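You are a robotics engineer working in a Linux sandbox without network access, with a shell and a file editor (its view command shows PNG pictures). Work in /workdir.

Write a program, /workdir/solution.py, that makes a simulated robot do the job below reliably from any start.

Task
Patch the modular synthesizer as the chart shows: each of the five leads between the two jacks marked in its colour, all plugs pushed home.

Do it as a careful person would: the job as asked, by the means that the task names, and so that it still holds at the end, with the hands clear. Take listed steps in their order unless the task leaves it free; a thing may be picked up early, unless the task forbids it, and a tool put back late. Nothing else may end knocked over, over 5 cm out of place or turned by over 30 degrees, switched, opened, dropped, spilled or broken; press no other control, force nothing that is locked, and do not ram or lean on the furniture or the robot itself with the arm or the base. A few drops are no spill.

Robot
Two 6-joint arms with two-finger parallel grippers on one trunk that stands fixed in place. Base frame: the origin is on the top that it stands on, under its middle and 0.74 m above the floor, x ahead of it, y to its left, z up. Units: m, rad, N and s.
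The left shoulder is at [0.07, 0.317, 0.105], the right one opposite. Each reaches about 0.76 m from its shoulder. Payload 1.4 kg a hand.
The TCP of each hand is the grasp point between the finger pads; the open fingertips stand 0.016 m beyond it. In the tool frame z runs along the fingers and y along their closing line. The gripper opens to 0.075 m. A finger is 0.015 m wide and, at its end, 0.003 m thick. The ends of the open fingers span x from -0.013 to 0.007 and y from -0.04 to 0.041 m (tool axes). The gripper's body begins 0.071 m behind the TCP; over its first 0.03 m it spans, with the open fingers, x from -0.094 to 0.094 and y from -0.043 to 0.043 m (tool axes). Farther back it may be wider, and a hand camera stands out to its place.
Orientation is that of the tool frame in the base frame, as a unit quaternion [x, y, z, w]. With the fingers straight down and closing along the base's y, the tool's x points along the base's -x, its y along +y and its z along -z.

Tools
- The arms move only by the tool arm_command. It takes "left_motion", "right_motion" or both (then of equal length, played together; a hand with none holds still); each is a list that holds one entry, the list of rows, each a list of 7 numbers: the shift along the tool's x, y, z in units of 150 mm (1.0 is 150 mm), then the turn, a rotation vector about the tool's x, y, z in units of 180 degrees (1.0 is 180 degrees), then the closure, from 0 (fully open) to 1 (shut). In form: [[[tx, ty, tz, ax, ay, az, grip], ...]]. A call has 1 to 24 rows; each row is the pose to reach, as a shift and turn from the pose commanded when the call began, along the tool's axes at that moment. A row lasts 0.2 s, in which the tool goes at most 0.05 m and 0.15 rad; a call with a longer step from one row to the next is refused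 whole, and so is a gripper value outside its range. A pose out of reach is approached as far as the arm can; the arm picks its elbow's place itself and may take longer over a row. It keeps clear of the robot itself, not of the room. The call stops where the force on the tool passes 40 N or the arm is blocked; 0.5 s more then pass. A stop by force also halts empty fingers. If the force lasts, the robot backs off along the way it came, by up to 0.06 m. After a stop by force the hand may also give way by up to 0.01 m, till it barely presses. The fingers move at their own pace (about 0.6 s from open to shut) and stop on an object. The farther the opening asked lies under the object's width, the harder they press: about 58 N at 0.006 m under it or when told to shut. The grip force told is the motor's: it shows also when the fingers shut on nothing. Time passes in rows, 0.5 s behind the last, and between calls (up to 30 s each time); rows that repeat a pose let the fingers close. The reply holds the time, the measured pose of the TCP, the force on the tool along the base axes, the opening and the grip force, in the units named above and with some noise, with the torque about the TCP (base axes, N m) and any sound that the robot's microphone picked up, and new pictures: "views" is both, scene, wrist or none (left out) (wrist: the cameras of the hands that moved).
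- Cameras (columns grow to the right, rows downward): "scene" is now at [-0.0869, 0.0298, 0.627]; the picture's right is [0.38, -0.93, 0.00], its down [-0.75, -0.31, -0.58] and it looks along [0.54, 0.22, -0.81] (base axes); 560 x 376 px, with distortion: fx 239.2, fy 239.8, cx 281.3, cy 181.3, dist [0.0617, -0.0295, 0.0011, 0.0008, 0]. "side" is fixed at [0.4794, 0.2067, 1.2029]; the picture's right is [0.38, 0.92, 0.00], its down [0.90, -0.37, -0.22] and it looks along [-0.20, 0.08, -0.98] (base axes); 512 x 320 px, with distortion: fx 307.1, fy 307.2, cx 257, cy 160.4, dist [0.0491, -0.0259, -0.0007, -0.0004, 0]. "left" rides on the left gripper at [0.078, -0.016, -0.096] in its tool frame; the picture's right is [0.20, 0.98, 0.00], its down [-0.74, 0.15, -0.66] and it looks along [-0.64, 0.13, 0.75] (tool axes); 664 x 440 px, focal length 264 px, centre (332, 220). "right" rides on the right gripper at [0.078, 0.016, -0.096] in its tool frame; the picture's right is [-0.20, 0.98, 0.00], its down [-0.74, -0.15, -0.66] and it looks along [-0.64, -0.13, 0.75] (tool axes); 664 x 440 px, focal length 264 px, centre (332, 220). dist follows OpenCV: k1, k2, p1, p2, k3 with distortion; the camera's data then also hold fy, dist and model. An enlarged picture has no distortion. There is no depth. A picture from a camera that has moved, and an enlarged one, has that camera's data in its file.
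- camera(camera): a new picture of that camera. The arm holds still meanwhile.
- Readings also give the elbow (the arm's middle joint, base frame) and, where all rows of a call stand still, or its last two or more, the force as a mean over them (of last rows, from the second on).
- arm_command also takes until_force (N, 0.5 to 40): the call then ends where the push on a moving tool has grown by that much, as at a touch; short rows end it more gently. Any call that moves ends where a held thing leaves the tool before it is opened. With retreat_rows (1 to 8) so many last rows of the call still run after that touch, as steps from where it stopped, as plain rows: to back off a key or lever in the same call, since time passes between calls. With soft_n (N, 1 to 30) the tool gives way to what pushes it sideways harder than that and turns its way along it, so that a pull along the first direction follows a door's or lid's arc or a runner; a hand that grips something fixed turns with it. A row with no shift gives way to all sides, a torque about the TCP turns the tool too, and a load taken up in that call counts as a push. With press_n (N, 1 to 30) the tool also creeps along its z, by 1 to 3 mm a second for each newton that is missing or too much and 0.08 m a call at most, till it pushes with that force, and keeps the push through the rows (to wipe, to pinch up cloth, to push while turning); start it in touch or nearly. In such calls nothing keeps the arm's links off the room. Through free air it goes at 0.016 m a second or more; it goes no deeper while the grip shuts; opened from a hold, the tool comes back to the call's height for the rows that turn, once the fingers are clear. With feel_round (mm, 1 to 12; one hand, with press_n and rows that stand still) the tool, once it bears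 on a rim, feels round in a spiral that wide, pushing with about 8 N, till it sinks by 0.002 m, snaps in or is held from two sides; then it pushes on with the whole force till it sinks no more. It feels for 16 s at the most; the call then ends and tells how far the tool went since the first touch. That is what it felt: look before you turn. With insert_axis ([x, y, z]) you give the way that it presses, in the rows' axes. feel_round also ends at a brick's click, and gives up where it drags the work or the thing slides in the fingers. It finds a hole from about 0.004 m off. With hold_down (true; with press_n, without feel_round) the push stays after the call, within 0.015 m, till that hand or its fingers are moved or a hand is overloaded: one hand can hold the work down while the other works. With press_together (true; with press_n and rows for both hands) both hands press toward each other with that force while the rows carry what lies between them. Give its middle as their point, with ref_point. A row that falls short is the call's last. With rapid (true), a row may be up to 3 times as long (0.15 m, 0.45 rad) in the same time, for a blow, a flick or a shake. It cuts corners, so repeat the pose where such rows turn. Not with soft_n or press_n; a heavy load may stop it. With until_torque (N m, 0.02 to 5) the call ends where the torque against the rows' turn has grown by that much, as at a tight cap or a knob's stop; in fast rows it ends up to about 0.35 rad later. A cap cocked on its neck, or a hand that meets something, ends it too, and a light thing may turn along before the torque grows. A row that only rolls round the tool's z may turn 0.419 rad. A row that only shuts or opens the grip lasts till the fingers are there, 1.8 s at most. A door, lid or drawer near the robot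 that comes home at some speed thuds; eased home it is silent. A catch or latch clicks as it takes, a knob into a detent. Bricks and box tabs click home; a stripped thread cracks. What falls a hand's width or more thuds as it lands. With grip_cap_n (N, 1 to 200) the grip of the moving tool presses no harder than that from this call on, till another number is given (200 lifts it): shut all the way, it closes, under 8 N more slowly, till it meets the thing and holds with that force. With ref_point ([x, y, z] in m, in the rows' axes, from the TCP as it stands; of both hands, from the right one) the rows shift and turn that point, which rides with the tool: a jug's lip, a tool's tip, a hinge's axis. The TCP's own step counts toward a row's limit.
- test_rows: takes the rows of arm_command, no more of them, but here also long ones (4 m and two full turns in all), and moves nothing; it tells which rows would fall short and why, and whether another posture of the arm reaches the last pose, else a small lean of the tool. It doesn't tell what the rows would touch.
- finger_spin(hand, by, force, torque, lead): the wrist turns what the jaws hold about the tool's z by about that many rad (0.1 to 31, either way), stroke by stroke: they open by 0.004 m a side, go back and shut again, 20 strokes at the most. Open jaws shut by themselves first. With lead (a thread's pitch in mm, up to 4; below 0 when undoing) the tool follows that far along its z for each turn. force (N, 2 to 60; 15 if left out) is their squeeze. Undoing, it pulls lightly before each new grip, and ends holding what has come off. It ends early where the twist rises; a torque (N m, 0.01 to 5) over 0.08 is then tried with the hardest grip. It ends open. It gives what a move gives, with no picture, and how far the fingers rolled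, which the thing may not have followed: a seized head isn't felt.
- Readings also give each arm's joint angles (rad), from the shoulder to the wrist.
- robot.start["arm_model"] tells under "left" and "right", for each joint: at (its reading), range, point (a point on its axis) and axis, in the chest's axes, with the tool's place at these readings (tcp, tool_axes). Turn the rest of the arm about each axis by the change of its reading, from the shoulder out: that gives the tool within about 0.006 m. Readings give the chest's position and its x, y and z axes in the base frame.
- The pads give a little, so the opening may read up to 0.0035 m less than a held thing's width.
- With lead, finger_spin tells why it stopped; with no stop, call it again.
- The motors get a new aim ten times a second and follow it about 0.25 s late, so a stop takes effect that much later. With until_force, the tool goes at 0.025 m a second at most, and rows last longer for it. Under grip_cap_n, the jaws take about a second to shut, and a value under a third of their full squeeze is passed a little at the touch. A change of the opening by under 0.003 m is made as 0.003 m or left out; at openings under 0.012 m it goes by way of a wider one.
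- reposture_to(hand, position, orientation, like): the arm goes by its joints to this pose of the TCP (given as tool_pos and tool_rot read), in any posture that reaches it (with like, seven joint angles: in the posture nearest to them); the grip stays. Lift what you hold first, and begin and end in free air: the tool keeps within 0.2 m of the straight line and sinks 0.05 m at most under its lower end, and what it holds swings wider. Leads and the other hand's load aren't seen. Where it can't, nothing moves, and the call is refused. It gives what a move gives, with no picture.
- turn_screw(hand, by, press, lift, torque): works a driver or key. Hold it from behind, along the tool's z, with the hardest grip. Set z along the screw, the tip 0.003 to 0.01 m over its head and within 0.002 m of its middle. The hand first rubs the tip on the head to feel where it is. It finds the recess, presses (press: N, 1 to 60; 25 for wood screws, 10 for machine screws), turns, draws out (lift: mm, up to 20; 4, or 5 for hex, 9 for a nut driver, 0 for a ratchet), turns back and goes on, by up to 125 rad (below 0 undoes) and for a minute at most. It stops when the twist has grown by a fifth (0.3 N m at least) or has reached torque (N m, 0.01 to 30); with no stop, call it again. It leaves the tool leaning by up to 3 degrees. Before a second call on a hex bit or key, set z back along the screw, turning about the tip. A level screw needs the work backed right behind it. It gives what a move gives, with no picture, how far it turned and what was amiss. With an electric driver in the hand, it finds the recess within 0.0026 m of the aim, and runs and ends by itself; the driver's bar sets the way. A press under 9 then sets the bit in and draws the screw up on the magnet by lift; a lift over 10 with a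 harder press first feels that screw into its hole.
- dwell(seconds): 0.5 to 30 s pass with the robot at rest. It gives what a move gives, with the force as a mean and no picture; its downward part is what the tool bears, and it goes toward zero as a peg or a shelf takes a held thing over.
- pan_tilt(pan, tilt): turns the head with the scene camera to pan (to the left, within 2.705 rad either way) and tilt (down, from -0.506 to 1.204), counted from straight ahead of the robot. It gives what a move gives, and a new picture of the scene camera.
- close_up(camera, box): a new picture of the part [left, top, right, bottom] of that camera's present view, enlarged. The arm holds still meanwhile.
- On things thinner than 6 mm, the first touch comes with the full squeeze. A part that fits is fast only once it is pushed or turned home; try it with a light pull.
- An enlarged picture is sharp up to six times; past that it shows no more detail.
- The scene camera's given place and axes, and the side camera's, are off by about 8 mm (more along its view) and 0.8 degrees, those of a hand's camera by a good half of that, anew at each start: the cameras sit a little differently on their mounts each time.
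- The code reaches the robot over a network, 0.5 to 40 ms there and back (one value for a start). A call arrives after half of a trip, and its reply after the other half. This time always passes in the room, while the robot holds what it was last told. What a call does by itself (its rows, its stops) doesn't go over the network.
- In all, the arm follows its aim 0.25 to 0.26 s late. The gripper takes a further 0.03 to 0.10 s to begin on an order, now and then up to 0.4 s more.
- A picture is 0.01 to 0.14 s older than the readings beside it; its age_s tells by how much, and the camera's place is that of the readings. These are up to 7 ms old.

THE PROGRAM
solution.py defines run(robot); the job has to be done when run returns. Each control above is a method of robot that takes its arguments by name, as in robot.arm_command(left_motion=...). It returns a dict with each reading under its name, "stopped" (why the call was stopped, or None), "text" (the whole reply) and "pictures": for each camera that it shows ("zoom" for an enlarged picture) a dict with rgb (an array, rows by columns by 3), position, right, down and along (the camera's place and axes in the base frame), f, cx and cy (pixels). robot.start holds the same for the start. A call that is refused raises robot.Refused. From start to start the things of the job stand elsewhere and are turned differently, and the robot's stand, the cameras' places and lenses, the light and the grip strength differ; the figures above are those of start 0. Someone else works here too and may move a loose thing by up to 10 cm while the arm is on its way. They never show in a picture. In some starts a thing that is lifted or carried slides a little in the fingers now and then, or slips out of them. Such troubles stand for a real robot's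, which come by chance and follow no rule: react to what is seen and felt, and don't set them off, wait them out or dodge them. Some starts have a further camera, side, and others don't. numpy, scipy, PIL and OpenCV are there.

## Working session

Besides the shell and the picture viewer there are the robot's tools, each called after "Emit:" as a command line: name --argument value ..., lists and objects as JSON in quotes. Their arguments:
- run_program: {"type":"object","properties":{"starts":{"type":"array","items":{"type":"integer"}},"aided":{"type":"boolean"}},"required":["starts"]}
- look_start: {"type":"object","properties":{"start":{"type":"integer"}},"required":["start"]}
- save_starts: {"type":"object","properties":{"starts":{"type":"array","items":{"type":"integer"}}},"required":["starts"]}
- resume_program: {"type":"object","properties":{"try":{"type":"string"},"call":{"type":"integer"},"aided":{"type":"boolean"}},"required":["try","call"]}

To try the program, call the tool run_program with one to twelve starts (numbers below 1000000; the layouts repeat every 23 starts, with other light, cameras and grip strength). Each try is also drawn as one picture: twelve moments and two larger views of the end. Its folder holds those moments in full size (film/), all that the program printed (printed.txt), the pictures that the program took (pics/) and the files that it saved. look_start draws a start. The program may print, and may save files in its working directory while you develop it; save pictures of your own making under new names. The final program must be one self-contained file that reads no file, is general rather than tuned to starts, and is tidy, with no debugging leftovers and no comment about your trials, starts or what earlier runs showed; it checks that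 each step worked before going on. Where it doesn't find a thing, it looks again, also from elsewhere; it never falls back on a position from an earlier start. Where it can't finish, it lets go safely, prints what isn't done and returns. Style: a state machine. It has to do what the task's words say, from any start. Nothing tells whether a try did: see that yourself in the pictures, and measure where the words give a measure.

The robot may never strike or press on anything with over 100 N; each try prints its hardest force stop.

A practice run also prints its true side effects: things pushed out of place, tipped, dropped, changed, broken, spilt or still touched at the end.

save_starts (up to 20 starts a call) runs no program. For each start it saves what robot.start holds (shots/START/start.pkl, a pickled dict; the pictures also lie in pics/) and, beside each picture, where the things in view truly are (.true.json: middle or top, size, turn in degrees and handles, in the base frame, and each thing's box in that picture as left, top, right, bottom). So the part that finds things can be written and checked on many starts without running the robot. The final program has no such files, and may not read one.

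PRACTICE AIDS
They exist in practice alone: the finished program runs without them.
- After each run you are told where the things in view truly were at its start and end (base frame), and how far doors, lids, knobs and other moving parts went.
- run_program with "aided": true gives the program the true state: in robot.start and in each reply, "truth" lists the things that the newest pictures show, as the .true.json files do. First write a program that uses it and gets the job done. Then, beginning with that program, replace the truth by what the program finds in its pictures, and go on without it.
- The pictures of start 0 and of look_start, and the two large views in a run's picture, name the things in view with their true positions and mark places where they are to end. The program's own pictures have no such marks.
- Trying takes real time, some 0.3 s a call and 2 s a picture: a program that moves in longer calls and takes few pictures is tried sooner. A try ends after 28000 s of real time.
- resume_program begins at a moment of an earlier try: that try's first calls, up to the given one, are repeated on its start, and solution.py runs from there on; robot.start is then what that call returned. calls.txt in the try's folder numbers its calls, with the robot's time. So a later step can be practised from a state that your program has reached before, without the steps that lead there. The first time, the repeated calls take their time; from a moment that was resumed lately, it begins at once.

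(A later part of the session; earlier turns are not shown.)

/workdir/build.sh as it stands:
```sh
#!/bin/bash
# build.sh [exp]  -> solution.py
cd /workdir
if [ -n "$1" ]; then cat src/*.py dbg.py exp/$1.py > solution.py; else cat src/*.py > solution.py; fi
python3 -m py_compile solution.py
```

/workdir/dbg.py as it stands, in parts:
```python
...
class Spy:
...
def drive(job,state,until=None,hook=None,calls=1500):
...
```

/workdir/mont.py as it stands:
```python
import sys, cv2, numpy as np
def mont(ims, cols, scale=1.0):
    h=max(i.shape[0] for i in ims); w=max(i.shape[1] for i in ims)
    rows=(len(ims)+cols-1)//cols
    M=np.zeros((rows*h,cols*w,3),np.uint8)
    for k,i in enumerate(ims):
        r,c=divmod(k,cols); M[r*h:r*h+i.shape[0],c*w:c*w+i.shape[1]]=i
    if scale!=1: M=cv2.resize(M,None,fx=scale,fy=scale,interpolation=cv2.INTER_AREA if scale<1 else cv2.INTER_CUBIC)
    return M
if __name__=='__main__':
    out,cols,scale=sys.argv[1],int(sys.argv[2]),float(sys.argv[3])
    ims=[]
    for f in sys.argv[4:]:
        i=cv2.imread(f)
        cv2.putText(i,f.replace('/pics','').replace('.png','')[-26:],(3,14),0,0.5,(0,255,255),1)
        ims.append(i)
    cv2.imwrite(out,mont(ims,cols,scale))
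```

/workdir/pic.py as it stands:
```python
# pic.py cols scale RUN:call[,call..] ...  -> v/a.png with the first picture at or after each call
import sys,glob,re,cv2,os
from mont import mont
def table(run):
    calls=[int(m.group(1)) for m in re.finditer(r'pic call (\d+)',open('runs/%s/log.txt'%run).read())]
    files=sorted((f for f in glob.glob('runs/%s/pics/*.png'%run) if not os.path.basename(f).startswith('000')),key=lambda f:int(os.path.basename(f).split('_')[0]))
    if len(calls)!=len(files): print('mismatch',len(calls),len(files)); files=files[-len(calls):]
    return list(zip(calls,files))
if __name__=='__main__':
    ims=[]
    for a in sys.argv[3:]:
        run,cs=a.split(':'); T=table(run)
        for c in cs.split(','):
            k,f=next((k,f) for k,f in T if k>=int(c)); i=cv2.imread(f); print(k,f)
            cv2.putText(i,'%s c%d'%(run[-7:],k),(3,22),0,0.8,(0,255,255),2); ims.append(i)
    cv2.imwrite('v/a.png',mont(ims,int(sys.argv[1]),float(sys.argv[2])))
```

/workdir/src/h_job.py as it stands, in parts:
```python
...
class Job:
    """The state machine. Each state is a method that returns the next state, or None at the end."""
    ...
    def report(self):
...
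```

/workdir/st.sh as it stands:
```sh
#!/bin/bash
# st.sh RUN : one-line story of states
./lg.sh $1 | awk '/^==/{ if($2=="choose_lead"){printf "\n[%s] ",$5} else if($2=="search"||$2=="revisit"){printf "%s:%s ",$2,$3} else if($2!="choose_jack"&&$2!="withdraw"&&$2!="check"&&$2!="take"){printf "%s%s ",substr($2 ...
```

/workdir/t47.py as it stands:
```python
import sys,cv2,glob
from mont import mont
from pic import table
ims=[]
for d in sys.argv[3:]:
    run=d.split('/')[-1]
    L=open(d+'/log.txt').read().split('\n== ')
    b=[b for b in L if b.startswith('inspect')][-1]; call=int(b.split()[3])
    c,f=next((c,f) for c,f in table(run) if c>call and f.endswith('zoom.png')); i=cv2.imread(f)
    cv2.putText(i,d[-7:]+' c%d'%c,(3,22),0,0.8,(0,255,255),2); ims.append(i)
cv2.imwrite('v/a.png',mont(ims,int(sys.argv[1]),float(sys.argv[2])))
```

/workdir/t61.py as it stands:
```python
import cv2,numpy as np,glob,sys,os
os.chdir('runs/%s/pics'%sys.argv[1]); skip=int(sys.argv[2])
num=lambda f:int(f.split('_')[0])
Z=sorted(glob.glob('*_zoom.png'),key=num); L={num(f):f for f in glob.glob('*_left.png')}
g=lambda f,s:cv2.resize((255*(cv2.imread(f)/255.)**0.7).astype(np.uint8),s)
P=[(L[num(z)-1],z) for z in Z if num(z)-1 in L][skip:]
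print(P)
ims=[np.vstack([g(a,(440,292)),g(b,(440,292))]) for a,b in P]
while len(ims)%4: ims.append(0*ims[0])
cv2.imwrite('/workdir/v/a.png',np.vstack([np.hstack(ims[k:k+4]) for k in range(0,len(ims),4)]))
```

```bash
cd /workdir; grep -vE "^    [lr] T|route|panel" runs/046_start43/log.txt | cut -c1-200 | tail -48; python3 t61.py 046_start43 0
```

```text
      pic call 742 camera left ('g', [0.199, 0.281, 0.074], 1) ('g', [0.32, 0.406, 0.007], 90)
      pic call 744 camera left ('g', [0.199, 0.281, 0.074], 1) ('g', [0.32, 0.406, 0.007], 90)
      pic call 746 camera left ('g', [0.199, 0.281, 0.074], 1) ('g', [0.32, 0.406, 0.007], 90)
      pic call 761 camera left ('g', [0.199, 0.281, 0.074], 1) ('g', [0.32, 0.406, 0.007], 90)
      pic call 767 camera left ('g', [0.199, 0.281, 0.074], 1) ('g', [0.32, 0.406, 0.007], 90)
      pic call 771 camera left ('g', [0.199, 0.281, 0.074], 1) ('g', [0.32, 0.406, 0.007], 90)
      pic call 775 camera left ('g', [0.199, 0.281, 0.074], 1) ('g', [0.32, 0.406, 0.007], 90)
      cords y(1, 2) n34 r0.087 y(2, 1) n34 r0.149 g(1, 1) n58 r0.118 p(2, 2) n34 r0.131 p(3, 2) n34 r0.179
      haul (array([0.173, 0.396, 0.043]), array([ 0.85, -0.02, -0.52]), array([5., 5.]), array([ 0.01, -0.28, -0.96]), -177, 13, array([0.199, 0.449, 0.198]), -178)
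      cpu 14
== haul green call 775 t782
      pic call 791 camera left ('g', [0.199, 0.281, 0.074], 1) ('g', [0.32, 0.406, 0.007], 90)
    l  t804.7 p [0.171 0.393 0.074] z [ 0.01 -0.3  -0.95] f-175 err [-0.3  1.9 -1.2] F [0.7 3.  0.5] o 0.0156 0.1
    l  t805.5 p [0.171 0.392 0.074] z [-0.   -0.3  -0.95] f-174 err [-1.1  1.4 -1.7] F [-2.9 -1.6 -1.1] o 0.0156 0.1
    l  t806.6 p [0.175 0.391 0.054] z [ 0.01 -0.28 -0.96] f-174 err [ 2.6  6.8 -0.5] F [1.8 1.9 1.6] o 0.0153 0.0
    l  t807.9 p [0.174 0.389 0.054] z [ 0.01 -0.29 -0.96] f-174 err [ 1.6  5.  -0.3] F [0.6 0.7 0.1] o 0.0027 52.6
    l  t809.1 p [0.174 0.388 0.054] z [ 0.   -0.29 -0.96] f-175 err [ 2.   4.2 -0.6] F [0.  1.  0.7] o 0.0039 6.2
    l  t818.1 p [0.199 0.447 0.197] z [ 0.16  0.13 -0.98] f-177 err [-1.  -1.3 -2.1] F [-0.3 -0.4 -0.3] o 0.024 0.0
      pic call 808 camera left ('g', [0.199, 0.281, 0.074], 0) ('g', [0.227, 0.437, 0.008], 85)
      pic call 809 close_up scene ('g', [0.199, 0.281, 0.074], 0) ('g', [0.231, 0.439, 0.008], 86)
== lift_clear green call 809 t818
      pic call 811 camera left ('g', [0.199, 0.281, 0.074], 0) ('g', [0.29, 0.46, 0.007], 90)
      pic call 812 close_up scene ('g', [0.199, 0.281, 0.074], 0) ('g', [0.29, 0.46, 0.007], 90)
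== choose_lead green call 812 t819
== search green call 812 t819
      lookout [0.19 0.45 0.  ] [0.17 0.45 0.13]
      pic call 817 close_up left ('g', [0.199, 0.281, 0.074], 0) ('g', [0.29, 0.46, 0.007], 90)
      loose []
      grip False
      lookout [0.19 0.45 0.  ] [0.18 0.46 0.14]
      pic call 833 close_up left ('g', [0.199, 0.281, 0.074], 0) ('g', [0.29, 0.46, 0.007], 90)
      loose ['green [0.2938 0.449  0.0059] ax[ 0.76  0.64 -0.08] dir40 pitch96 s1.00']
      grip ('left', True, 0.051, [10.0, 10.0], 'green [0.2938 0.449  0.0059] ax[ 0.76  0.64 -0.08] dir40 pitch96 s1.00', array([ 0.2 , -0.  , -0.98]), -134)
== approach green call 833 t837
      pic call 844 close_up left ('g', [0.199, 0.281, 0.074], 0) ('g', [0.29, 0.46, 0.007], 90)
      loose ['green [0.2867 0.4473 0.0041] ax[ 0.76  0.64 -0.07] dir40 pitch95 s0.96']
      pic call 845 camera left ('g', [0.199, 0.281, 0.074], 0) ('g', [0.29, 0.46, 0.007], 90)
      grip ('left', True, 0.051, [10.0, 10.0], 'green [0.2867 0.4473 0.0041] ax[ 0.76  0.64 -0.07] dir40 pitch95 s0.96', array([ 0.2 , -0.  , -0.98]), -134)
== close_in green call 845 t850
    l  t851.0 p [0.276 0.446 0.039] z [ 0.2  -0.   -0.98] f-134 err [0.  1.7 0.6] F [-0.1 -0.1  1.8] o 0.033 0.1
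      pic call 847 close_up left ('g', [0.199, 0.281, 0.074], 0) ('g', [0.29, 0.46, 0.007], 90)
      loose ['green [0.2886 0.4497 0.0031] ax[ 0.76  0.64 -0.04] dir40 pitch92 s0.94']
    l  t852.1 p [0.276 0.446 0.038] z [ 0.19 -0.01 -0.98] f-134 err [-1.5 -0.1 -1.1] F [-1.  -0.7 -0.4] o 0.033 0.2
    l  t852.8 p [0.278 0.446 0.039] z [ 0.2  -0.   -0.98] f-134 err [-1.   0.2 -1.2] F [-1.2 -0.5 -0.2] o 0.033 0.0
== take green call 849 t853
    l  t854.1 p [0.284 0.446 0.019] z [ 0.2   0.01 -0.98] f-135 err [0.2 0.2 4.7] F [-1.1 -0.2  7.2] o 0.033 0.0
    l  t854.9 p [0.284 0.446 0.019] z [ 0.2   0.01 -0.98] f-135 err [0.3 0.3 4. ] F [-1.6  0.3  4.5] o 0.033 0.3
    l  t856.2 p [0.284 0.447 0.018] z [ 0.2   0.01 -0.98] f-135 err [-0.3  1.   2.8] F [-0.6 -0.7  2.7] o 0.0126 52.8
[('865_left.png', '866_zoom.png'), ('868_left.png', '869_zoom.png')]
```

Emit:
resume_program --try "038_start41" --call 1315 --aided true

```text
start 41: the program ran to its end; ended at 1536 s after 180 calls; force stops 0; side effects: none; picture: runs/047_start41/film.png
truly, at the start (base frame, m): red patch lead middle [0.323, 0.813, 0.003]; red patch plug middle [0.295, 0.691, 0.007], turned 160.0 degrees; red patch plug middle [0.258, 0.706, 0.007], turned 160.0 degrees; yellow patch lead middle [0.28, -0.253, 0.003]; yellow patch plug middle [0.265, -0.129, 0.007], turned -1.0 degrees; yellow patch plug middle [0.305, -0.131, 0.007], turned 74.0 degrees; green patch lead middle [0.417, 0.816, 0.003]; green patch plug middle [0.395, 0.693, 0.007], turned 163.0 degrees; green patch plug middle [0.358, 0.706, 0.007], turned 163.0 degrees; blue patch lead middle [0.324, -0.151, 0.003]; blue patch plug middle [0.332, -0.027, 0.007], turned -23.0 degrees; blue patch plug middle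 [0.365, -0.049, 0.007], turned -34.0 degrees; purple patch lead middle [0.444, -0.219, 0.003]; purple patch plug middle [0.417, -0.097, 0.007], turned 5.0 degrees; purple patch plug middle [0.457, -0.095, 0.007], turned 5.0 degrees; maple block middle [0.66, 0.01, 0.135], turned 90.0 degrees
truly, at the end (base frame, m): red patch lead middle [0.203, 0.381, 0.09]; red patch plug middle [0.259, 0.335, 0.074], turned 90.0 degrees; red patch plug middle [0.173, 0.401, 0.074], turned -117.0 degrees; yellow patch lead middle [0.167, 0.351, 0.119]; yellow patch plug middle [0.212, 0.275, 0.074], turned -80.0 degrees; yellow patch plug middle [0.171, 0.339, 0.074], turned 118.0 degrees; green patch lead middle [0.238, 0.265, 0.108]; green patch plug middle [0.215, 0.337, 0.074], turned 64.0 degrees; green patch plug middle [0.251, 0.149, 0.074], turned 21.0 degrees; blue patch lead middle [0.256, 0.131, 0.158]; blue patch plug middle [0.253, 0.211, 0.074], turned -91.0 degrees; blue patch plug middle [0.207, 0.151, 0.074], turned 113.0 degrees; purple patch lead middle [0.207, 0.277, 0.112]; purple patch plug middle [0.168, 0.277, 0.074], turned -129.0 degrees; purple patch plug middle [0.165, 0.215, 0.074], turned -82.0 degrees
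seated 10 home 10 hitches 5
```

```bash
cd /workdir; grep -E "^==|HITCH|cords|haul" runs/047_start41/log.txt | cut -c1-260; cat > exp/full.py <<'E'
def run(robot):
    job=Job(Spy(robot)); drive(job,job.survey,hook=peek,until=lambda j,n: sum(j.hitches.values())>=22 or j.setbacks>14,calls=2800); job.report()
E
rm -rf src_048; cp -r src src_048; grep -n "truth" src/*.py dbg.py | cut -c1-160; cat s2.sh lg.sh
```

```text
== tidy red call 1315 t1340
      cords g(4, 0) n33 r0.173 y(1, 2) n34 r0.044 y(2, 1) n34 r0.044 g(1, 1) n34 r0.158 b(3, 0) n34 r0.213 r(0, 2) n34 r0.146 p(2, 2) n34 r0.111 r(1, 0) n34 r0.135 p(3, 2) n34 r0.135 b(4, 1) n34 r0.210
      haul (array([0.139, 0.372, 0.07 ]), array([-0.89, -0.38, -0.26]), array([14., 14.]), array([ 0.21, -0.23, -0.95]), -162, 16, array([0.213, 0.364, 0.167]), -162)
== haul red call 1369 t1392
== lift_clear red call 1411 t1442
== choose_lead red call 1415 t1444
== inspect red call 1415 t1444
== choose_lead red call 1434 t1458
== tidy red call 1434 t1458
      cords g(4, 0) n34 r0.167 y(1, 2) n34 r0.092 y(2, 1) n34 r0.092 g(1, 1) n34 r0.157 b(3, 0) n34 r0.211 r(0, 2) n3 r0.151 p(2, 2) n34 r0.111 r(1, 0) n34 r0.135 p(3, 2) n34 r0.135 b(4, 1) n34 r0.211
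== finish red call 1488 t1511
dbg.py:7:def things(r,name): return [t for t in r.get('truth',[]) if t['name']==name]
dbg.py:22:                log('      pic call',_N[0],n,k.get('camera',''),*[(t['name'][0],t['centre'],t['tilt']) for t in rep.get('truth',[]) if 'plug' in t['na
#!/bin/bash
./st.sh $1 | sed 's/search://g; s/appr clos/ac/g; s/alig ente regr pres lift/OK/g; s/ carr / /g; s/reco lift/rl/g' | tr '\n' ' ' | sed 's/ \+/ /g'; echo
#!/bin/bash
# lg.sh [run] : compact log
d=${1:-$(ls -dt runs/* | head -1)}; [ -d "$d" ] || d=runs/$d
sed -E 's/  +/ /g; s/\[ /[/g; s/ \]/]/g; s/([ \[-])0\./\1./g; s/ F \[[^]]*\]//; s/array\(//g; s/ ax\[[^]]*\]//g' $d/log.txt | tr -d "'" | cut -c1-${W:-150}
```

```bash
cd /workdir && ./build.sh full
```

```text
(no output)
```

Emit:
run_program --starts '[94,95,96,97,98,99,100,102,105,106,109,111]'

```text
start 94: the program ran to its end; ended at 1170 s after 1203 calls; force stops 0; side effects: none; picture: runs/048_start94/film.png
truly, at the start (base frame, m): red patch lead middle [0.288, 0.696, 0.003]; red patch plug middle [0.3, 0.571, 0.007], turned 178.0 degrees; red patch plug middle [0.26, 0.574, 0.007], turned 178.0 degrees; yellow patch lead middle [0.201, -0.286, 0.003]; yellow patch plug middle [0.252, -0.172, 0.007], turned -31.0 degrees; yellow patch plug middle [0.286, -0.194, 0.007], turned -32.0 degrees; green patch lead middle [0.481, 0.741, 0.003]; green patch plug middle [0.455, 0.617, 0.007], turned 152.0 degrees; green patch plug middle [0.421, 0.637, 0.007], turned 151.0 degrees; blue patch lead middle [0.34, -0.217, 0.003]; blue patch plug middle [0.324, -0.094, 0.007], turned 0.0 degrees; blue patch plug middle [0.364, -0.095, 0.007], turned 0.0 degrees; purple patch lead middle [0.469, -0.289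, 0.003]; purple patch plug middle [0.416, -0.175, 0.007], turned 18.0 degrees; purple patch plug middle [0.455, -0.165, 0.007], turned 17.0 degrees; modular synthesizer middle [0.239, 0.204, 0.04], turned -91.0 degrees
truly, at the end (base frame, m): red patch lead middle [0.236, 0.319, 0.117]; red patch plug middle [0.258, 0.266, 0.074], turned 89.0 degrees; red patch plug middle [0.171, 0.329, 0.074], turned -130.0 degrees; yellow patch lead middle [0.158, 0.251, 0.105]; yellow patch plug middle [0.213, 0.205, 0.074], turned -115.0 degrees; yellow patch plug middle [0.17, 0.267, 0.074], turned 22.0 degrees; green patch lead middle [0.227, 0.139, 0.13]; green patch plug middle [0.214, 0.266, 0.074], turned 94.0 degrees; green patch plug middle [0.255, 0.08, 0.074], turned -64.0 degrees; blue patch lead middle [0.251, 0.075, 0.174]; blue patch plug middle [0.211, 0.081, 0.074], turned -123.0 degrees; blue patch plug middle [0.256, 0.142, 0.074], turned -85.0 degrees; purple patch lead middle [0.22, 0.192, 0.11]; purple patch plug middle [0.169, 0.205, 0.074], turned -159.0 degrees; purple patch plug middle [0.168, 0.143, 0.074], turned -70.0 degrees
seated 10 home 10 hitches 1

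start 95: the program ran to its end; ended at 1595 s after 1565 calls; force stops 0; side effects: none; picture: runs/048_start95/film.png
truly, at the start (base frame, m): red patch lead middle [0.313, 0.777, 0.003]; red patch plug middle [0.297, 0.653, 0.007], turned 165.0 degrees; red patch plug middle [0.259, 0.664, 0.007], turned 166.0 degrees; yellow patch lead middle [0.342, -0.123, 0.009]; yellow patch plug middle [0.36, -0.037, 0.007], turned 22.0 degrees; yellow patch plug middle [0.397, -0.023, 0.007], turned 22.0 degrees; green patch lead middle [0.476, 0.693, 0.003]; green patch plug middle [0.459, 0.57, 0.007], turned 164.0 degrees; green patch plug middle [0.42, 0.581, 0.007], turned 165.0 degrees; blue patch lead middle [0.317, -0.282, 0.003]; blue patch plug middle [0.285, -0.162, 0.007], turned 96.0 degrees; blue patch plug middle [0.325, -0.157, 0.007], turned 8.0 degrees; purple patch lead middle [0.401, -0.285, 0.003]; purple patch plug middle [0.363, -0.166, 0.007], turned 4.0 degrees; purple patch plug middle [0.403, -0.16, 0.007], turned 11.0 degrees; modular synthesizer middle [0.249, 0.208, 0.04], turned -88.0 degrees
truly, at the end (base frame, m): red patch lead middle [0.241, 0.33, 0.12]; red patch plug middle [0.176, 0.33, 0.074], turned -49.0 degrees; red patch plug middle [0.265, 0.27, 0.074], turned 91.0 degrees; yellow patch lead middle [0.174, 0.22, 0.157]; yellow patch plug middle [0.177, 0.268, 0.074], turned -9.0 degrees; yellow patch plug middle [0.223, 0.207, 0.074], turned -56.0 degrees; green patch lead middle [0.273, 0.179, 0.113]; green patch plug middle [0.221, 0.269, 0.074], turned 65.0 degrees; green patch plug middle [0.27, 0.084, 0.074], turned 50.0 degrees; blue patch lead middle [0.196, 0.14, 0.143]; blue patch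 plug middle [0.269, 0.146, 0.074], turned -141.0 degrees; blue patch plug middle [0.226, 0.083, 0.074], turned 69.0 degrees; purple patch lead middle [0.227, 0.202, 0.128]; purple patch plug middle [0.179, 0.206, 0.074], turned -138.0 degrees; purple patch plug middle [0.181, 0.144, 0.074], turned -75.0 degrees
seated 10 home 10 hitches 3

start 96: the program ran to its end; ended at 1385 s after 1374 calls; force stops 0; side effects: none; picture: runs/048_start96/film.png
truly, at the start (base frame, m): red patch lead middle [0.388, 0.661, 0.003]; red patch plug middle [0.421, 0.54, 0.007], turned -172.0 degrees; red patch plug middle [0.381, 0.536, 0.007], turned -171.0 degrees; yellow patch lead middle [0.313, -0.246, 0.004]; yellow patch plug middle [0.24, -0.145, 0.007], turned 35.0 degrees; yellow patch plug middle [0.275, -0.127, 0.007], turned -164.0 degrees; green patch lead middle [0.233, 0.697, 0.003]; green patch plug middle [0.313, 0.6, 0.007], turned -148.0 degrees; green patch plug middle [0.278, 0.58, 0.007], turned -148.0 degrees; blue patch lead middle [0.355, -0.262, 0.004]; blue patch plug middle [0.327, -0.141, 0.007], turned -87.0 degrees; blue patch plug middle [0.369, -0.137, 0.007], turned 6.0 degrees; purple patch lead middle [0.424, -0.179, 0.003]; purple patch plug middle [0.407, -0.055, 0.007], turned 1.0 degrees; purple patch plug middle [0.447, -0.056, 0.007], turned 0.0 degrees; modular synthesizer middle [0.239, 0.231, 0.04], turned -87.0 degrees
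truly, at the end (base frame, m): red patch lead middle [0.242, 0.34, 0.118]; red patch plug middle [0.253, 0.294, 0.074], turned 25.0 degrees; red patch plug middle [0.162, 0.351, 0.074], turned -146.0 degrees; yellow patch lead middle [0.15, 0.262, 0.089]; yellow patch plug middle [0.213, 0.23, 0.074], turned -83.0 degrees; yellow patch plug middle [0.165, 0.289, 0.074], turned 30.0 degrees; green patch lead middle [0.206, 0.182, 0.151]; green patch plug middle [0.209, 0.292, 0.074], turned 61.0 degrees; green patch plug middle [0.264, 0.109, 0.074], turned -66.0 degrees; blue patch lead middle [0.269, 0.123, 0.184]; blue patch plug middle [0.22, 0.106, 0.074], turned -161.0 degrees; blue patch plug middle [0.261, 0.171, 0.074], turned -125.0 degrees; purple patch lead middle [0.182, 0.249, 0.101]; purple patch plug middle [0.169, 0.227, 0.075], turned 117.0 degrees; purple patch plug middle [0.173, 0.165, 0.074], turned -68.0 degrees
truly, parts that move: middle fret slides from 0 (shut) to 2 (open) mm: 0 at the start, 0 to 0 on the way, 0 at the end
seated 10 home 10 hitches 2

start 97: the program ran to its end; ended at 1369 s after 1415 calls; force stops 0; side effects: none; picture: runs/048_start97/film.png
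truly, at the start (base frame, m): red patch lead middle [0.276, 0.742, 0.003]; red patch plug middle [0.299, 0.619, 0.007], turned -177.0 degrees; red patch plug middle [0.259, 0.618, 0.007], turned -177.0 degrees; yellow patch lead middle [0.291, -0.264, 0.003]; yellow patch plug middle [0.238, -0.15, 0.007], turned 18.0 degrees; yellow patch plug middle [0.277, -0.14, 0.007], turned 17.0 degrees; green patch lead middle [0.446, 0.656, 0.003]; green patch plug middle [0.477, 0.535, 0.007], turned -173.0 degrees; green patch plug middle [0.437, 0.531, 0.007], turned -173.0 degrees; blue patch lead middle [0.361, -0.212, 0.003]; blue patch plug middle [0.323, -0.093, 0.007], turned 10.0 degrees; blue patch plug middle [0.362, -0.087, 0.007], turned 11.0 degrees; purple patch lead middle [0.445, -0.275, 0.003]; purple patch plug middle [0.406, -0.156, 0.007], turned 11.0 degrees; purple patch plug middle [0.445, -0.15, 0.007], turned 10.0 degrees; modular synthesizer middle [0.237, 0.293, 0.04], turned -92.0 degrees
truly, at the end (base frame, m): red patch lead middle [0.221, 0.405, 0.188]; red patch plug middle [0.172, 0.419, 0.074], turned -29.0 degrees; red patch plug middle [0.258, 0.354, 0.074], turned 94.0 degrees; yellow patch lead middle [0.198, 0.365, 0.101]; yellow patch plug middle [0.17, 0.357, 0.074], turned -148.0 degrees; yellow patch plug middle [0.211, 0.294, 0.074], turned -66.0 degrees; green patch lead middle [0.262, 0.246, 0.122]; green patch plug middle [0.214, 0.355, 0.074], turned 41.0 degrees; green patch plug middle [0.251, 0.168, 0.074], turned -144.0 degrees; blue patch lead middle [0.188, 0.207, 0.11]; blue patch plug middle [0.253, 0.23, 0.074], turned -95.0 degrees; blue patch plug middle [0.207, 0.17, 0.074], turned 16.0 degrees; purple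 patch lead middle [0.164, 0.317, 0.115]; purple patch plug middle [0.167, 0.295, 0.074], turned 138.0 degrees; purple patch plug middle [0.165, 0.233, 0.074], turned -1.0 degrees
seated 10 home 10 hitches 2

start 98: the program ran to its end; ended at 1456 s after 1466 calls; force stops 0; side effects: none; picture: runs/048_start98/film.png
truly, at the start (base frame, m): red patch lead middle [0.278, 0.757, 0.003]; red patch plug middle [0.294, 0.633, 0.007], turned 180.0 degrees; red patch plug middle [0.254, 0.634, 0.007], turned -180.0 degrees; yellow patch lead middle [0.237, -0.307, 0.003]; yellow patch plug middle [0.234, -0.182, 0.007], turned 2.0 degrees; yellow patch plug middle [0.274, -0.188, 0.007], turned -6.0 degrees; green patch lead middle [0.376, 0.661, 0.003]; green patch plug middle [0.406, 0.539, 0.007], turned -174.0 degrees; green patch plug middle [0.366, 0.536, 0.007], turned -173.0 degrees; blue patch lead middle [0.217, -0.185, 0.006]; blue patch plug middle [0.252, -0.066, 0.007], turned -23.0 degrees; blue patch plug middle [0.288, -0.084, 0.007], turned -21.0 degrees; purple patch lead middle [0.353, -0.185, 0.003]; purple patch plug middle [0.367, -0.061, 0.007], turned -14.0 degrees; purple patch plug middle [0.405, -0.072, 0.007], turned -14.0 degrees; modular synthesizer middle [0.229, 0.285, 0.04], turned -86.0 degrees
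truly, at the end (base frame, m): red patch lead middle [0.191, 0.357, 0.177]; red patch plug middle [0.15, 0.404, 0.074], turned -41.0 degrees; red patch plug middle [0.242, 0.348, 0.074], turned 95.0 degrees; yellow patch lead middle [0.165, 0.342, 0.097]; yellow patch plug middle [0.154, 0.342, 0.074], turned -60.0 degrees; yellow patch plug middle [0.203, 0.283, 0.074], turned -65.0 degrees; green patch lead middle [0.219, 0.245, 0.109]; green patch plug middle [0.198, 0.345, 0.074], turned 49.0 degrees; green patch plug middle [0.256, 0.163, 0.074], turned 57.0 degrees; blue patch lead middle [0.184, 0.214, 0.144]; blue patch plug middle [0.212, 0.16, 0.074], turned -136.0 degrees; blue patch plug middle [0.251, 0.225, 0.074], turned 78.0 degrees; purple patch lead middle [0.16, 0.294, 0.102]; purple patch plug middle [0.159, 0.28, 0.074], turned -50.0 degrees; purple patch plug middle [0.164, 0.218, 0.074], turned -110.0 degrees
seated 10 home 10 hitches 1

start 99: the program crashed; ended at 2886 s after 2801 calls; force stops 0; side effects: none; picture: runs/048_start99/film.png
truly, at the start (base frame, m): red patch lead middle [0.255, 0.749, 0.003]; red patch plug middle [0.299, 0.631, 0.007], turned -167.0 degrees; red patch plug middle [0.259, 0.623, 0.007], turned -167.0 degrees; yellow patch lead middle [0.287, -0.311, 0.003]; yellow patch plug middle [0.268, -0.187, 0.007], turned 1.0 degrees; yellow patch plug middle [0.308, -0.188, 0.007], turned 1.0 degrees; green patch lead middle [0.379, 0.635, 0.003]; green patch plug middle [0.441, 0.527, 0.007], turned -157.0 degrees; green patch plug middle [0.404, 0.512, 0.007], turned -157.0 degrees; blue patch lead middle [0.371, -0.306, 0.003]; blue patch plug middle [0.351, -0.183, 0.007], turned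 2.0 degrees; blue patch plug middle [0.391, -0.183, 0.007], turned 2.0 degrees; purple patch lead middle [0.432, -0.246, 0.003]; purple patch plug middle [0.434, -0.121, 0.007], turned -8.0 degrees; purple patch plug middle [0.473, -0.129, 0.007], turned -9.0 degrees; modular synthesizer middle [0.224, 0.198, 0.04], turned -91.0 degrees
truly, at the end (base frame, m): red patch lead middle [0.303, 0.216, 0.066]; red patch plug middle [0.233, 0.22, 0.074], turned 16.0 degrees; yellow patch lead middle [0.192, 0.228, 0.113]; yellow patch plug middle [0.145, 0.219, 0.074], turned -178.0 degrees; yellow patch plug middle [0.19, 0.157, 0.074], turned -72.0 degrees; green patch lead middle [0.195, 0.094, 0.116]; green patch plug middle [0.189, 0.219, 0.074], turned 46.0 degrees; green patch plug middle [0.235, 0.034, 0.074], turned 114.0 degrees; blue patch lead middle [0.181, 0.065, 0.097]; blue patch plug middle [0.234, 0.096, 0.074], turned 83.0 degrees; blue patch plug middle [0.191, 0.033, 0.074], turned 119.0 degrees; purple patch lead middle [0.208, 0.133, 0.109]; purple patch plug middle [0.146, 0.157, 0.074], turned -163.0 degrees; purple patch plug middle [0.146, 0.095, 0.074], turned -77.0 degrees
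Traceback (most recent call last):
  File "solution.py", line 2564, in run
    job=Job(Spy(robot)); drive(job,job.survey,hook=peek,until=lambda j,n: sum(j.hitches.values())>=22 or j.setbacks>14,calls=2800); job.report()
                         ~~~~~^^^^^^^^^^^^^^^^^^^^^^^^^^^^^^^^^^^^^^^^^^^^^^^^^^^^^^^^^^^^^^^^^^^^^^^^^^^^^^^^^^^^^^^^^^^^^^^^^^^^
  File "solution.py", line 2534, in drive
    try: state=state()
               ~~~~~^^
  File "solution.py", line 2379, in recover
    arm.set_jaws(WORK_OPENING, grip_cap_n=200)
    ~~~~~~~~~~~~^^^^^^^^^^^^^^^^^^^^^^^^^^^^^^
  File "solution.py", line 977, in set_jaws
    self.go(self.aim, **options)
    ~~~~~~~^^^^^^^^^^^^^^^^^^^^^
  File "solution.py", line 956, in go
    self.follow([pose], **options)
    ~~~~~~~~~~~^^^^^^^^^^^^^^^^^^^
  File "solution.py", line 2492, in g
    r=f(*a,**k); show(r,*a,**k); return r
  File "solution.py", line 937, in follow
    self.absorb(self.robot.arm_command(**self.motion(rows[k:k + 24]), **options))
                ~~~~~~~~~~~~~~~~~~~~~~^^^^^^^^^^^^^^^^^^^^^^^^^^^^^^^^^^^^^^^^^^
  File "solution.py", line 2482, in f
    if _N[0]>_LIMIT[0]: raise SystemError('call budget')
                        ^^^^^^^^^^^^^^^^^^^^^^^^^^^^^^^^
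SystemError: call budget

start 100: the program ran to its end; ended at 2556 s after 2419 calls; force stops 1, the hardest at 50 N; side effects: none; picture: runs/048_start100/film.png
truly, at the start (base frame, m): red patch lead middle [0.221, 0.832, 0.004]; red patch plug middle [0.288, 0.726, 0.007], turned 113.0 degrees; red patch plug middle [0.251, 0.71, 0.007], turned 15.0 degrees; yellow patch lead middle [0.38, -0.101, 0.003]; yellow patch plug middle [0.375, 0.024, 0.007], turned -5.0 degrees; yellow patch plug middle [0.415, 0.019, 0.007], turned -6.0 degrees; green patch lead middle [0.285, 0.743, 0.003]; green patch plug middle [0.339, 0.63, 0.007], turned -162.0 degrees; green patch plug middle [0.301, 0.619, 0.007], turned -160.0 degrees; blue patch lead middle [0.287, -0.181, 0.003]; blue patch plug middle [0.288, -0.057, 0.007], turned -8.0 degrees; blue patch plug middle [0.327, -0.063, 0.007], turned -7.0 degrees; purple patch lead middle [0.393, -0.252, 0.003]; purple patch plug middle [0.417, -0.129, 0.007], turned -18.0 degrees; purple patch plug middle [0.455, -0.143, 0.007], turned -19.0 degrees; modular synthesizer middle [0.249, 0.315, 0.04], turned -88.0 degrees
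truly, at the end (base frame, m): red patch lead middle [0.203, 0.419, 0.112]; red patch plug middle [0.176, 0.437, 0.074], turned 88.0 degrees; red patch plug middle [0.266, 0.377, 0.074], turned 81.0 degrees; yellow patch lead middle [0.239, 0.378, 0.098]; yellow patch plug middle [0.178, 0.375, 0.074], turned 28.0 degrees; yellow patch plug middle [0.223, 0.314, 0.074], turned -89.0 degrees; green patch lead middle [0.248, 0.273, 0.127]; green patch plug middle [0.271, 0.191, 0.074], turned 58.0 degrees; green patch plug middle [0.222, 0.376, 0.074], turned 85.0 degrees; blue patch lead middle [0.259, 0.226, 0.179]; blue patch plug middle [0.269, 0.253, 0.074], turned -88.0 degrees; blue patch plug middle [0.227, 0.19, 0.074], turned 39.0 degrees; purple patch lead middle [0.222, 0.311, 0.115]; purple patch plug middle [0.179, 0.313, 0.074], turned -117.0 degrees; purple patch plug middle [0.181, 0.251, 0.074], turned -106.0 degrees
seated 10 home 10 hitches 18

start 102: the program ran to its end; ended at 1931 s after 1919 calls; force stops 0; side effects: none; picture: runs/048_start102/film.png
truly, at the start (base frame, m): red patch lead middle [0.301, 0.762, 0.003]; red patch plug middle [0.286, 0.637, 0.007], turned 167.0 degrees; red patch plug middle [0.248, 0.649, 0.007], turned 164.0 degrees; yellow patch lead middle [0.308, -0.192, 0.003]; yellow patch plug middle [0.25, -0.082, 0.007], turned 20.0 degrees; yellow patch plug middle [0.288, -0.069, 0.007], turned 21.0 degrees; green patch lead middle [0.376, 0.8, 0.003]; green patch plug middle [0.397, 0.678, 0.007], turned -177.0 degrees; green patch plug middle [0.357, 0.676, 0.007], turned -177.0 degrees; blue patch lead middle [0.371, -0.299, 0.003]; blue patch plug middle [0.347, -0.174, 0.007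], turned -88.0 degrees; blue patch plug middle [0.386, -0.177, 0.007], turned 2.0 degrees; purple patch lead middle [0.473, -0.269, 0.005]; purple patch plug middle [0.444, -0.149, 0.007], turned -166.0 degrees; purple patch plug middle [0.485, -0.151, 0.008], turned -102.0 degrees; maple block middle [0.66, -0.04, 0.135], turned 90.0 degrees
truly, at the end (base frame, m): red patch lead middle [0.214, 0.358, 0.182]; red patch plug middle [0.152, 0.353, 0.074], turned -83.0 degrees; red patch plug middle [0.244, 0.297, 0.074], turned 94.0 degrees; yellow patch lead middle [0.166, 0.244, 0.156]; yellow patch plug middle [0.205, 0.232, 0.074], turned -85.0 degrees; yellow patch plug middle [0.156, 0.291, 0.074], turned -6.0 degrees; green patch lead middle [0.198, 0.185, 0.128]; green patch plug middle [0.2, 0.294, 0.074], turned 36.0 degrees; green patch plug middle [0.257, 0.111, 0.074], turned -59.0 degrees; blue patch lead middle [0.271, 0.105, 0.139]; blue patch plug middle [0.253, 0.173, 0.074], turned -86.0 degrees; blue patch plug middle [0.213, 0.108, 0.074], turned -66.0 degrees; purple patch lead middle [0.21, 0.206, 0.107]; purple patch plug middle [0.161, 0.229, 0.074], turned 83.0 degrees; purple patch plug middle [0.165, 0.167, 0.074], turned 51.0 degrees
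seated 10 home 10 hitches 1

start 105: the program ran to its end; ended at 1170 s after 1201 calls; force stops 0; side effects: none; picture: runs/048_start105/film.png
truly, at the start (base frame, m): red patch lead middle [0.214, 0.688, 0.003]; red patch plug middle [0.293, 0.591, 0.007], turned -148.0 degrees; red patch plug middle [0.259, 0.571, 0.007], turned -147.0 degrees; yellow patch lead middle [0.269, -0.306, 0.003]; yellow patch plug middle [0.231, -0.186, 0.007], turned 9.0 degrees; yellow patch plug middle [0.272, -0.181, 0.007], turned 9.0 degrees; green patch lead middle [0.463, 0.672, 0.003]; green patch plug middle [0.432, 0.551, 0.007], turned 158.0 degrees; green patch plug middle [0.395, 0.567, 0.007], turned 159.0 degrees; blue patch lead middle [0.224, -0.186, 0.003]; blue patch plug middle [0.248, -0.064, 0.007], turned -19.0 degrees; blue patch plug middle [0.286, -0.077, 0.007], turned -17.0 degrees; purple patch lead middle [0.489, -0.137, 0.003]; purple patch plug middle [0.406, -0.043, 0.007], turned 46.0 degrees; purple patch plug middle [0.439, -0.022, 0.007], turned 32.0 degrees; modular synthesizer middle [0.252, 0.274, 0.04], turned -89.0 degrees
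truly, at the end (base frame, m): red patch lead middle [0.222, 0.358, 0.182]; red patch plug middle [0.256, 0.294, 0.074], turned 100.0 degrees; red patch plug middle [0.165, 0.351, 0.074], turned 88.0 degrees; yellow patch lead middle [0.228, 0.3, 0.117]; yellow patch plug middle [0.168, 0.29, 0.074], turned 113.0 degrees; yellow patch plug middle [0.215, 0.23, 0.074], turned -58.0 degrees; green patch lead middle [0.239, 0.163, 0.119]; green patch plug middle [0.212, 0.291, 0.074], turned 63.0 degrees; green patch plug middle [0.265, 0.108, 0.074], turned -32.0 degrees; blue patch lead middle [0.239, 0.102, 0.1]; blue patch plug middle [0.22, 0.106, 0.074], turned 149.0 degrees; blue patch plug middle [0.262, 0.169, 0.074], turned 155.0 degrees; purple patch lead middle [0.22, 0.229, 0.108]; purple patch plug middle [0.171, 0.228, 0.074], turned -69.0 degrees; purple patch plug middle [0.174, 0.166, 0.074], turned -44.0 degrees
truly, parts that move: middle fret slides from 0 (shut) to 2 (open) mm: 0 at the start, 0 to 0 on the way, 0 at the end
seated 10 home 10 hitches 2

start 106: the program ran to its end; ended at 1599 s after 1591 calls; force stops 0; side effects: none; picture: runs/048_start106/film.png
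truly, at the start (base frame, m): red patch lead middle [0.245, 0.757, 0.003]; red patch plug middle [0.291, 0.641, 0.007], turned -166.0 degrees; red patch plug middle [0.252, 0.632, 0.007], turned -165.0 degrees; yellow patch lead middle [0.265, -0.272, 0.003]; yellow patch plug middle [0.24, -0.15, 0.007], turned 4.0 degrees; yellow patch plug middle [0.28, -0.149, 0.007], turned 4.0 degrees; green patch lead middle [0.464, 0.717, 0.003]; green patch plug middle [0.428, 0.598, 0.007], turned 156.0 degrees; green patch plug middle [0.392, 0.615, 0.007], turned 157.0 degrees; blue patch lead middle [0.341, -0.3, 0.003]; blue patch plug middle [0.325, -0.176, 0.007], turned 0.0 degrees; blue patch plug middle [0.365, -0.177, 0.007], turned 0.0 degrees; purple patch lead middle [0.396, -0.161, 0.003]; purple patch plug middle [0.376, -0.037, 0.007], turned -1.0 degrees; purple patch plug middle [0.416, -0.039, 0.007], turned -1.0 degrees; modular synthesizer middle [0.225, 0.279, 0.04], turned -87.0 degrees
truly, at the end (base frame, m): red patch lead middle [0.175, 0.355, 0.184]; red patch plug middle [0.149, 0.399, 0.074], turned -136.0 degrees; red patch plug middle [0.24, 0.342, 0.074], turned 102.0 degrees; yellow patch lead middle [0.178, 0.348, 0.102]; yellow patch plug middle [0.152, 0.337, 0.074], turned -158.0 degrees; yellow patch plug middle [0.199, 0.278, 0.074], turned -65.0 degrees; green patch lead middle [0.185, 0.237, 0.131]; green patch plug middle [0.196, 0.339, 0.074], turned 52.0 degrees; green patch plug middle [0.249, 0.156, 0.074], turned -56.0 degrees; blue patch lead middle [0.188, 0.211, 0.134]; blue patch plug middle [0.246, 0.218, 0.074], turned -86.0 degrees; blue patch plug middle [0.205, 0.154, 0.074], turned 110.0 degrees; purple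 patch lead middle [0.167, 0.279, 0.091]; purple patch plug middle [0.155, 0.275, 0.075], turned 141.0 degrees; purple patch plug middle [0.158, 0.213, 0.074], turned -42.0 degrees
seated 10 home 10 hitches 3

start 109: the program ran to its end; ended at 1571 s after 1648 calls; force stops 0; side effects: none; picture: runs/048_start109/film.png
truly, at the start (base frame, m): red patch lead middle [0.308, 0.838, 0.004]; red patch plug middle [0.286, 0.714, 0.007], turned -13.0 degrees; red patch plug middle [0.248, 0.729, 0.007], turned -19.0 degrees; yellow patch lead middle [0.283, -0.188, 0.003]; yellow patch plug middle [0.238, -0.071, 0.007], turned 14.0 degrees; yellow patch plug middle [0.277, -0.063, 0.007], turned 13.0 degrees; green patch lead middle [0.375, 0.83, 0.01]; green patch plug middle [0.428, 0.722, 0.007], turned -150.0 degrees; green patch plug middle [0.386, 0.706, 0.007], turned -178.0 degrees; blue patch lead middle [0.413, -0.103, 0.003]; blue patch plug middle [0.377, 0.005, 0.007], turned 27.0 degrees; blue patch plug middle [0.413, 0.023, 0.007], turned 27.0 degrees; purple patch lead middle [0.486, -0.211, 0.003]; purple patch plug middle [0.429, -0.1, 0.007], turned 107.0 degrees; purple patch plug middle [0.467, -0.087, 0.007], turned 20.0 degrees; modular synthesizer middle [0.233, 0.325, 0.04], turned -95.0 degrees
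truly, at the end (base frame, m): red patch lead middle [0.262, 0.451, 0.114]; red patch plug middle [0.257, 0.385, 0.074], turned -11.0 degrees; red patch plug middle [0.175, 0.455, 0.074], turned -96.0 degrees; yellow patch lead middle [0.155, 0.372, 0.12]; yellow patch plug middle [0.208, 0.327, 0.074], turned -54.0 degrees; yellow patch plug middle [0.17, 0.393, 0.074], turned -155.0 degrees; green patch lead middle [0.222, 0.282, 0.089]; green patch plug middle [0.214, 0.389, 0.074], turned -99.0 degrees; green patch plug middle [0.24, 0.2, 0.074], turned -22.0 degrees; blue patch lead middle [0.198, 0.241, 0.111]; blue patch plug middle [0.246, 0.261, 0.074], turned -43.0 degrees; blue patch plug middle [0.196, 0.204, 0.074], turned 40.0 degrees; purple patch lead middle [0.167, 0.342, 0.099]; purple patch plug middle [0.164, 0.331, 0.074], turned -157.0 degrees; purple patch plug middle [0.158, 0.269, 0.074], turned 23.0 degrees
seated 10 home 10 hitches 1

start 111: the program ran to its end; ended at 1356 s after 1392 calls; force stops 1, the hardest at 49 N; side effects: none; picture: runs/048_start111/film.png
truly, at the start (base frame, m): red patch lead middle [0.21, 0.662, 0.003]; red patch plug middle [0.278, 0.557, 0.007], turned -154.0 degrees; red patch plug middle [0.242, 0.54, 0.007], turned -153.0 degrees; yellow patch lead middle [0.277, -0.288, 0.004]; yellow patch plug middle [0.245, -0.167, 0.007], turned 7.0 degrees; yellow patch plug middle [0.286, -0.163, 0.007], turned -85.0 degrees; green patch lead middle [0.432, 0.645, 0.003]; green patch plug middle [0.421, 0.521, 0.007], turned 167.0 degrees; green patch plug middle [0.382, 0.531, 0.007], turned 168.0 degrees; blue patch lead middle [0.306, -0.261, 0.005]; blue patch plug middle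 [0.336, -0.132, 0.007], turned -15.0 degrees; blue patch plug middle [0.377, -0.167, 0.007], turned -22.0 degrees; purple patch lead middle [0.487, -0.316, 0.003]; purple patch plug middle [0.437, -0.202, 0.007], turned 17.0 degrees; purple patch plug middle [0.476, -0.192, 0.007], turned 16.0 degrees; modular synthesizer middle [0.233, 0.207, 0.04], turned -86.0 degrees
truly, at the end (base frame, m): red patch lead middle [0.183, 0.277, 0.18]; red patch plug middle [0.154, 0.326, 0.074], turned -110.0 degrees; red patch plug middle [0.247, 0.27, 0.074], turned 87.0 degrees; yellow patch lead middle [0.206, 0.268, 0.102]; yellow patch plug middle [0.159, 0.264, 0.074], turned 179.0 degrees; yellow patch plug middle [0.207, 0.205, 0.074], turned -72.0 degrees; green patch lead middle [0.231, 0.164, 0.118]; green patch plug middle [0.203, 0.267, 0.074], turned 41.0 degrees; green patch plug middle [0.26, 0.085, 0.074], turned 61.0 degrees; blue patch lead middle [0.25, 0.106, 0.189]; blue patch plug middle [0.216, 0.082, 0.074], turned -145.0 degrees; blue patch plug middle [0.256, 0.147, 0.074], turned -130.0 degrees; purple patch lead middle [0.16, 0.198, 0.093]; purple patch plug middle [0.163, 0.202, 0.074], turned -158.0 degrees; purple patch plug middle [0.168, 0.14, 0.074], turned 66.0 degrees
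seated 10 home 10 hitches 2
```

```bash
cd /workdir; for s in 99 100; do echo "--- $s"; ./s2.sh 048_start$s | cut -c1-5000; done
```

```text
--- 99
surv [5] yellow ac lay_18 ac turn46 turn63 take70 OK [98] yellow ac turn114 turn134 take151 OK [183] purple ac lay_195 ac turn220 turn242 take258 OK [295] purple ac turn312 turn342 take368 OK [400] green ac turn422 turn449 take465 OK [495] green ac turn517 turn550 take567 OK [598] blue ac lay_616 ac turn660 turn683 <<SNAG>> reco <<SNAG>> rl <<SNAG>> shed lift [709] insp [740] blue ac turn766 turn791 <<SNAG>> reco <<SNAG>> rl <<SNAG>> shed <<SNAG>> shed lift [822] insp [834] blue ac ac turn871 turn913 take930 OK [959] blue ac lay_985 ac turn1030 turn1063 take1077 alig ente feel back take1094 alig ente regr pres free lift [1155] red ac turn1185 turn1211 take1227 OK [1261] red fetc haul lift [1354] red fetc haul lift [1470] red fetc haul lift [1586] red appr red appr red appr appr red appr fetc haul lift [1788] red appr red ac appr red appr red appr fetc haul lift [1963] red appr red appr red appr red appr appr fetc haul lift [2142] red fetc haul lift [2258] red appr red appr appr red ac appr red appr ac appr appr red <<no plug found that can be ta>> rl [2587] insp [2590] red <<no plug found that can be ta>> rl [2680] insp [2683] revisit:blue regr pres lift [2715] red <<no plug found that can be ta>> reco 
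--- 100
surv [4] yellow ac turn24 turn47 take54 OK [82] yellow ac turn98 turn118 take136 alig ente <<row 4 : the held thing left >> rl [156] insp [161] yellow fetc <<the cord cannot be taken>> rl [202] insp [207] yellow fetc <<the cord cannot be taken>> rl [252] insp [258] yellow fetc <<the cord cannot be taken>> rl [303] insp [309] yellow fetc <<the cord cannot be taken>> rl [354] insp [360] purple ac turn380 turn404 take411 OK [436] purple ac turn451 turn472 take490 OK [522] green ac turn547 turn572 take582 OK [617] green ac turn637 <<row 2 : the held thing left >> rl [666] insp [670] green fetc haul lift [772] green ac turn786 turn820 <<SNAG>> reco lay_846 lift [870] insp [876] green ac ac ac ac appr fetc haul lift [996] green ac turn1017 turn1034 <<the plug has slipped>> rl [1057] insp [1061] green ac ac turn1091 turn1118 <<SNAG>> reco lay_1142 lift [1165] insp [1172] green ac turn1202 turn1230 take1246 OK [1279] blue ac turn1296 turn1330 take1344 OK [1374] blue ac turn1396 turn1422 take1441 OK [1472] red <<no plug found that can be ta>> rl [1602] insp [1605] red <<no plug found that can be ta>> rl [1693] insp [1696] revisit:yellow regr pres lift [1731] red <<no plug found that can be ta>> rl [1843] insp [1846] red ac turn1918 turn1944 take1961 OK [1990] red fetc haul lift [2109] red ac turn2153 turn2186 take2213 OK [2246] insp [2255] tidy fini <<SNAG>> shed lift [2321] insp [2352] tidy fini 
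```

```bash
cd /workdir && for s in 94 95 96 97 98 102 105 106 109 111; do echo "--- $s"; grep -E "^==|HITCH|cords|haul" runs/048_start$s/log.txt | awk '/^==/{last=$2" "$3" "$5} /HITCH/{print last, $0} /== (fetch|haul|tidy|free_cord|shed|inspect)/{printf "%s:%s ", $2,$5}' | cut -c1-200; echo; done; python3 t47.py 4 0.6 runs/048_start*
```

```text
--- 94
turn_plug green 422 HITCH the plug has slipped
inspect:455 inspect:1134 tidy:1148 

--- 95
fetch:125 haul:145 take_aim green 691 HITCH too many tries to meet the jack
inspect:722 carry red 1285 HITCH the plug has slipped
recover red 1288 HITCH row 1 : the held thing left the tool; the commanded pose is now the measured one
inspect:1294 inspect:1397 tidy:1411 haul:1459 inspect:1488 tidy:1510 

--- 96
turn_plug purple 338 HITCH the plug has slipped
inspect:369 fetch:444 haul:488 turn_plug red 1178 HITCH no room to turn the plug
inspect:1191 inspect:1299 tidy:1314 

--- 97
carry purple 328 HITCH row 3 : the held thing left the tool; the commanded pose is now the measured one
inspect:333 fetch:637 haul:686 take red 1193 HITCH row 1 : the held thing left the tool; the commanded pose is now the measured one
inspect:1209 inspect:1332 tidy:1347 

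--- 98
regrip purple 534 HITCH too many tries to press the plug home
inspect:541 inspect:1270 inspect:1319 inspect:1374 tidy:1402 

--- 102
fetch:465 haul:508 fetch:1296 haul:1337 turn_plug red 1424 HITCH row 1 : the held thing left the tool; the commanded pose is now the measured one
inspect:1444 inspect:1553 tidy:1571 haul:1621 inspect:1637 tidy:1663 haul:1713 inspect:1729 tidy:1757 haul:1807 inspect:1838 tidy:1861 

--- 105
carry blue 673 HITCH SNAG
recover blue 676 HITCH SNAG
lift_clear blue 682 HITCH SNAG
shed:687 inspect:695 inspect:1129 tidy:1141 

--- 106
take_aim purple 496 HITCH too many tries to meet the jack
inspect:519 free_cord:709 free_cord:772 inspect:1508 tidy:1524 

--- 109
free_cord:536 fetch:1184 haul:1237 inspect:1393 inspect:1441 tidy:1462 haul:1515 inspect:1559 tidy:1577 

--- 111
free_cord:432 free_cord:504 fetch:706 haul:750 inspect:1322 tidy:1337 
```

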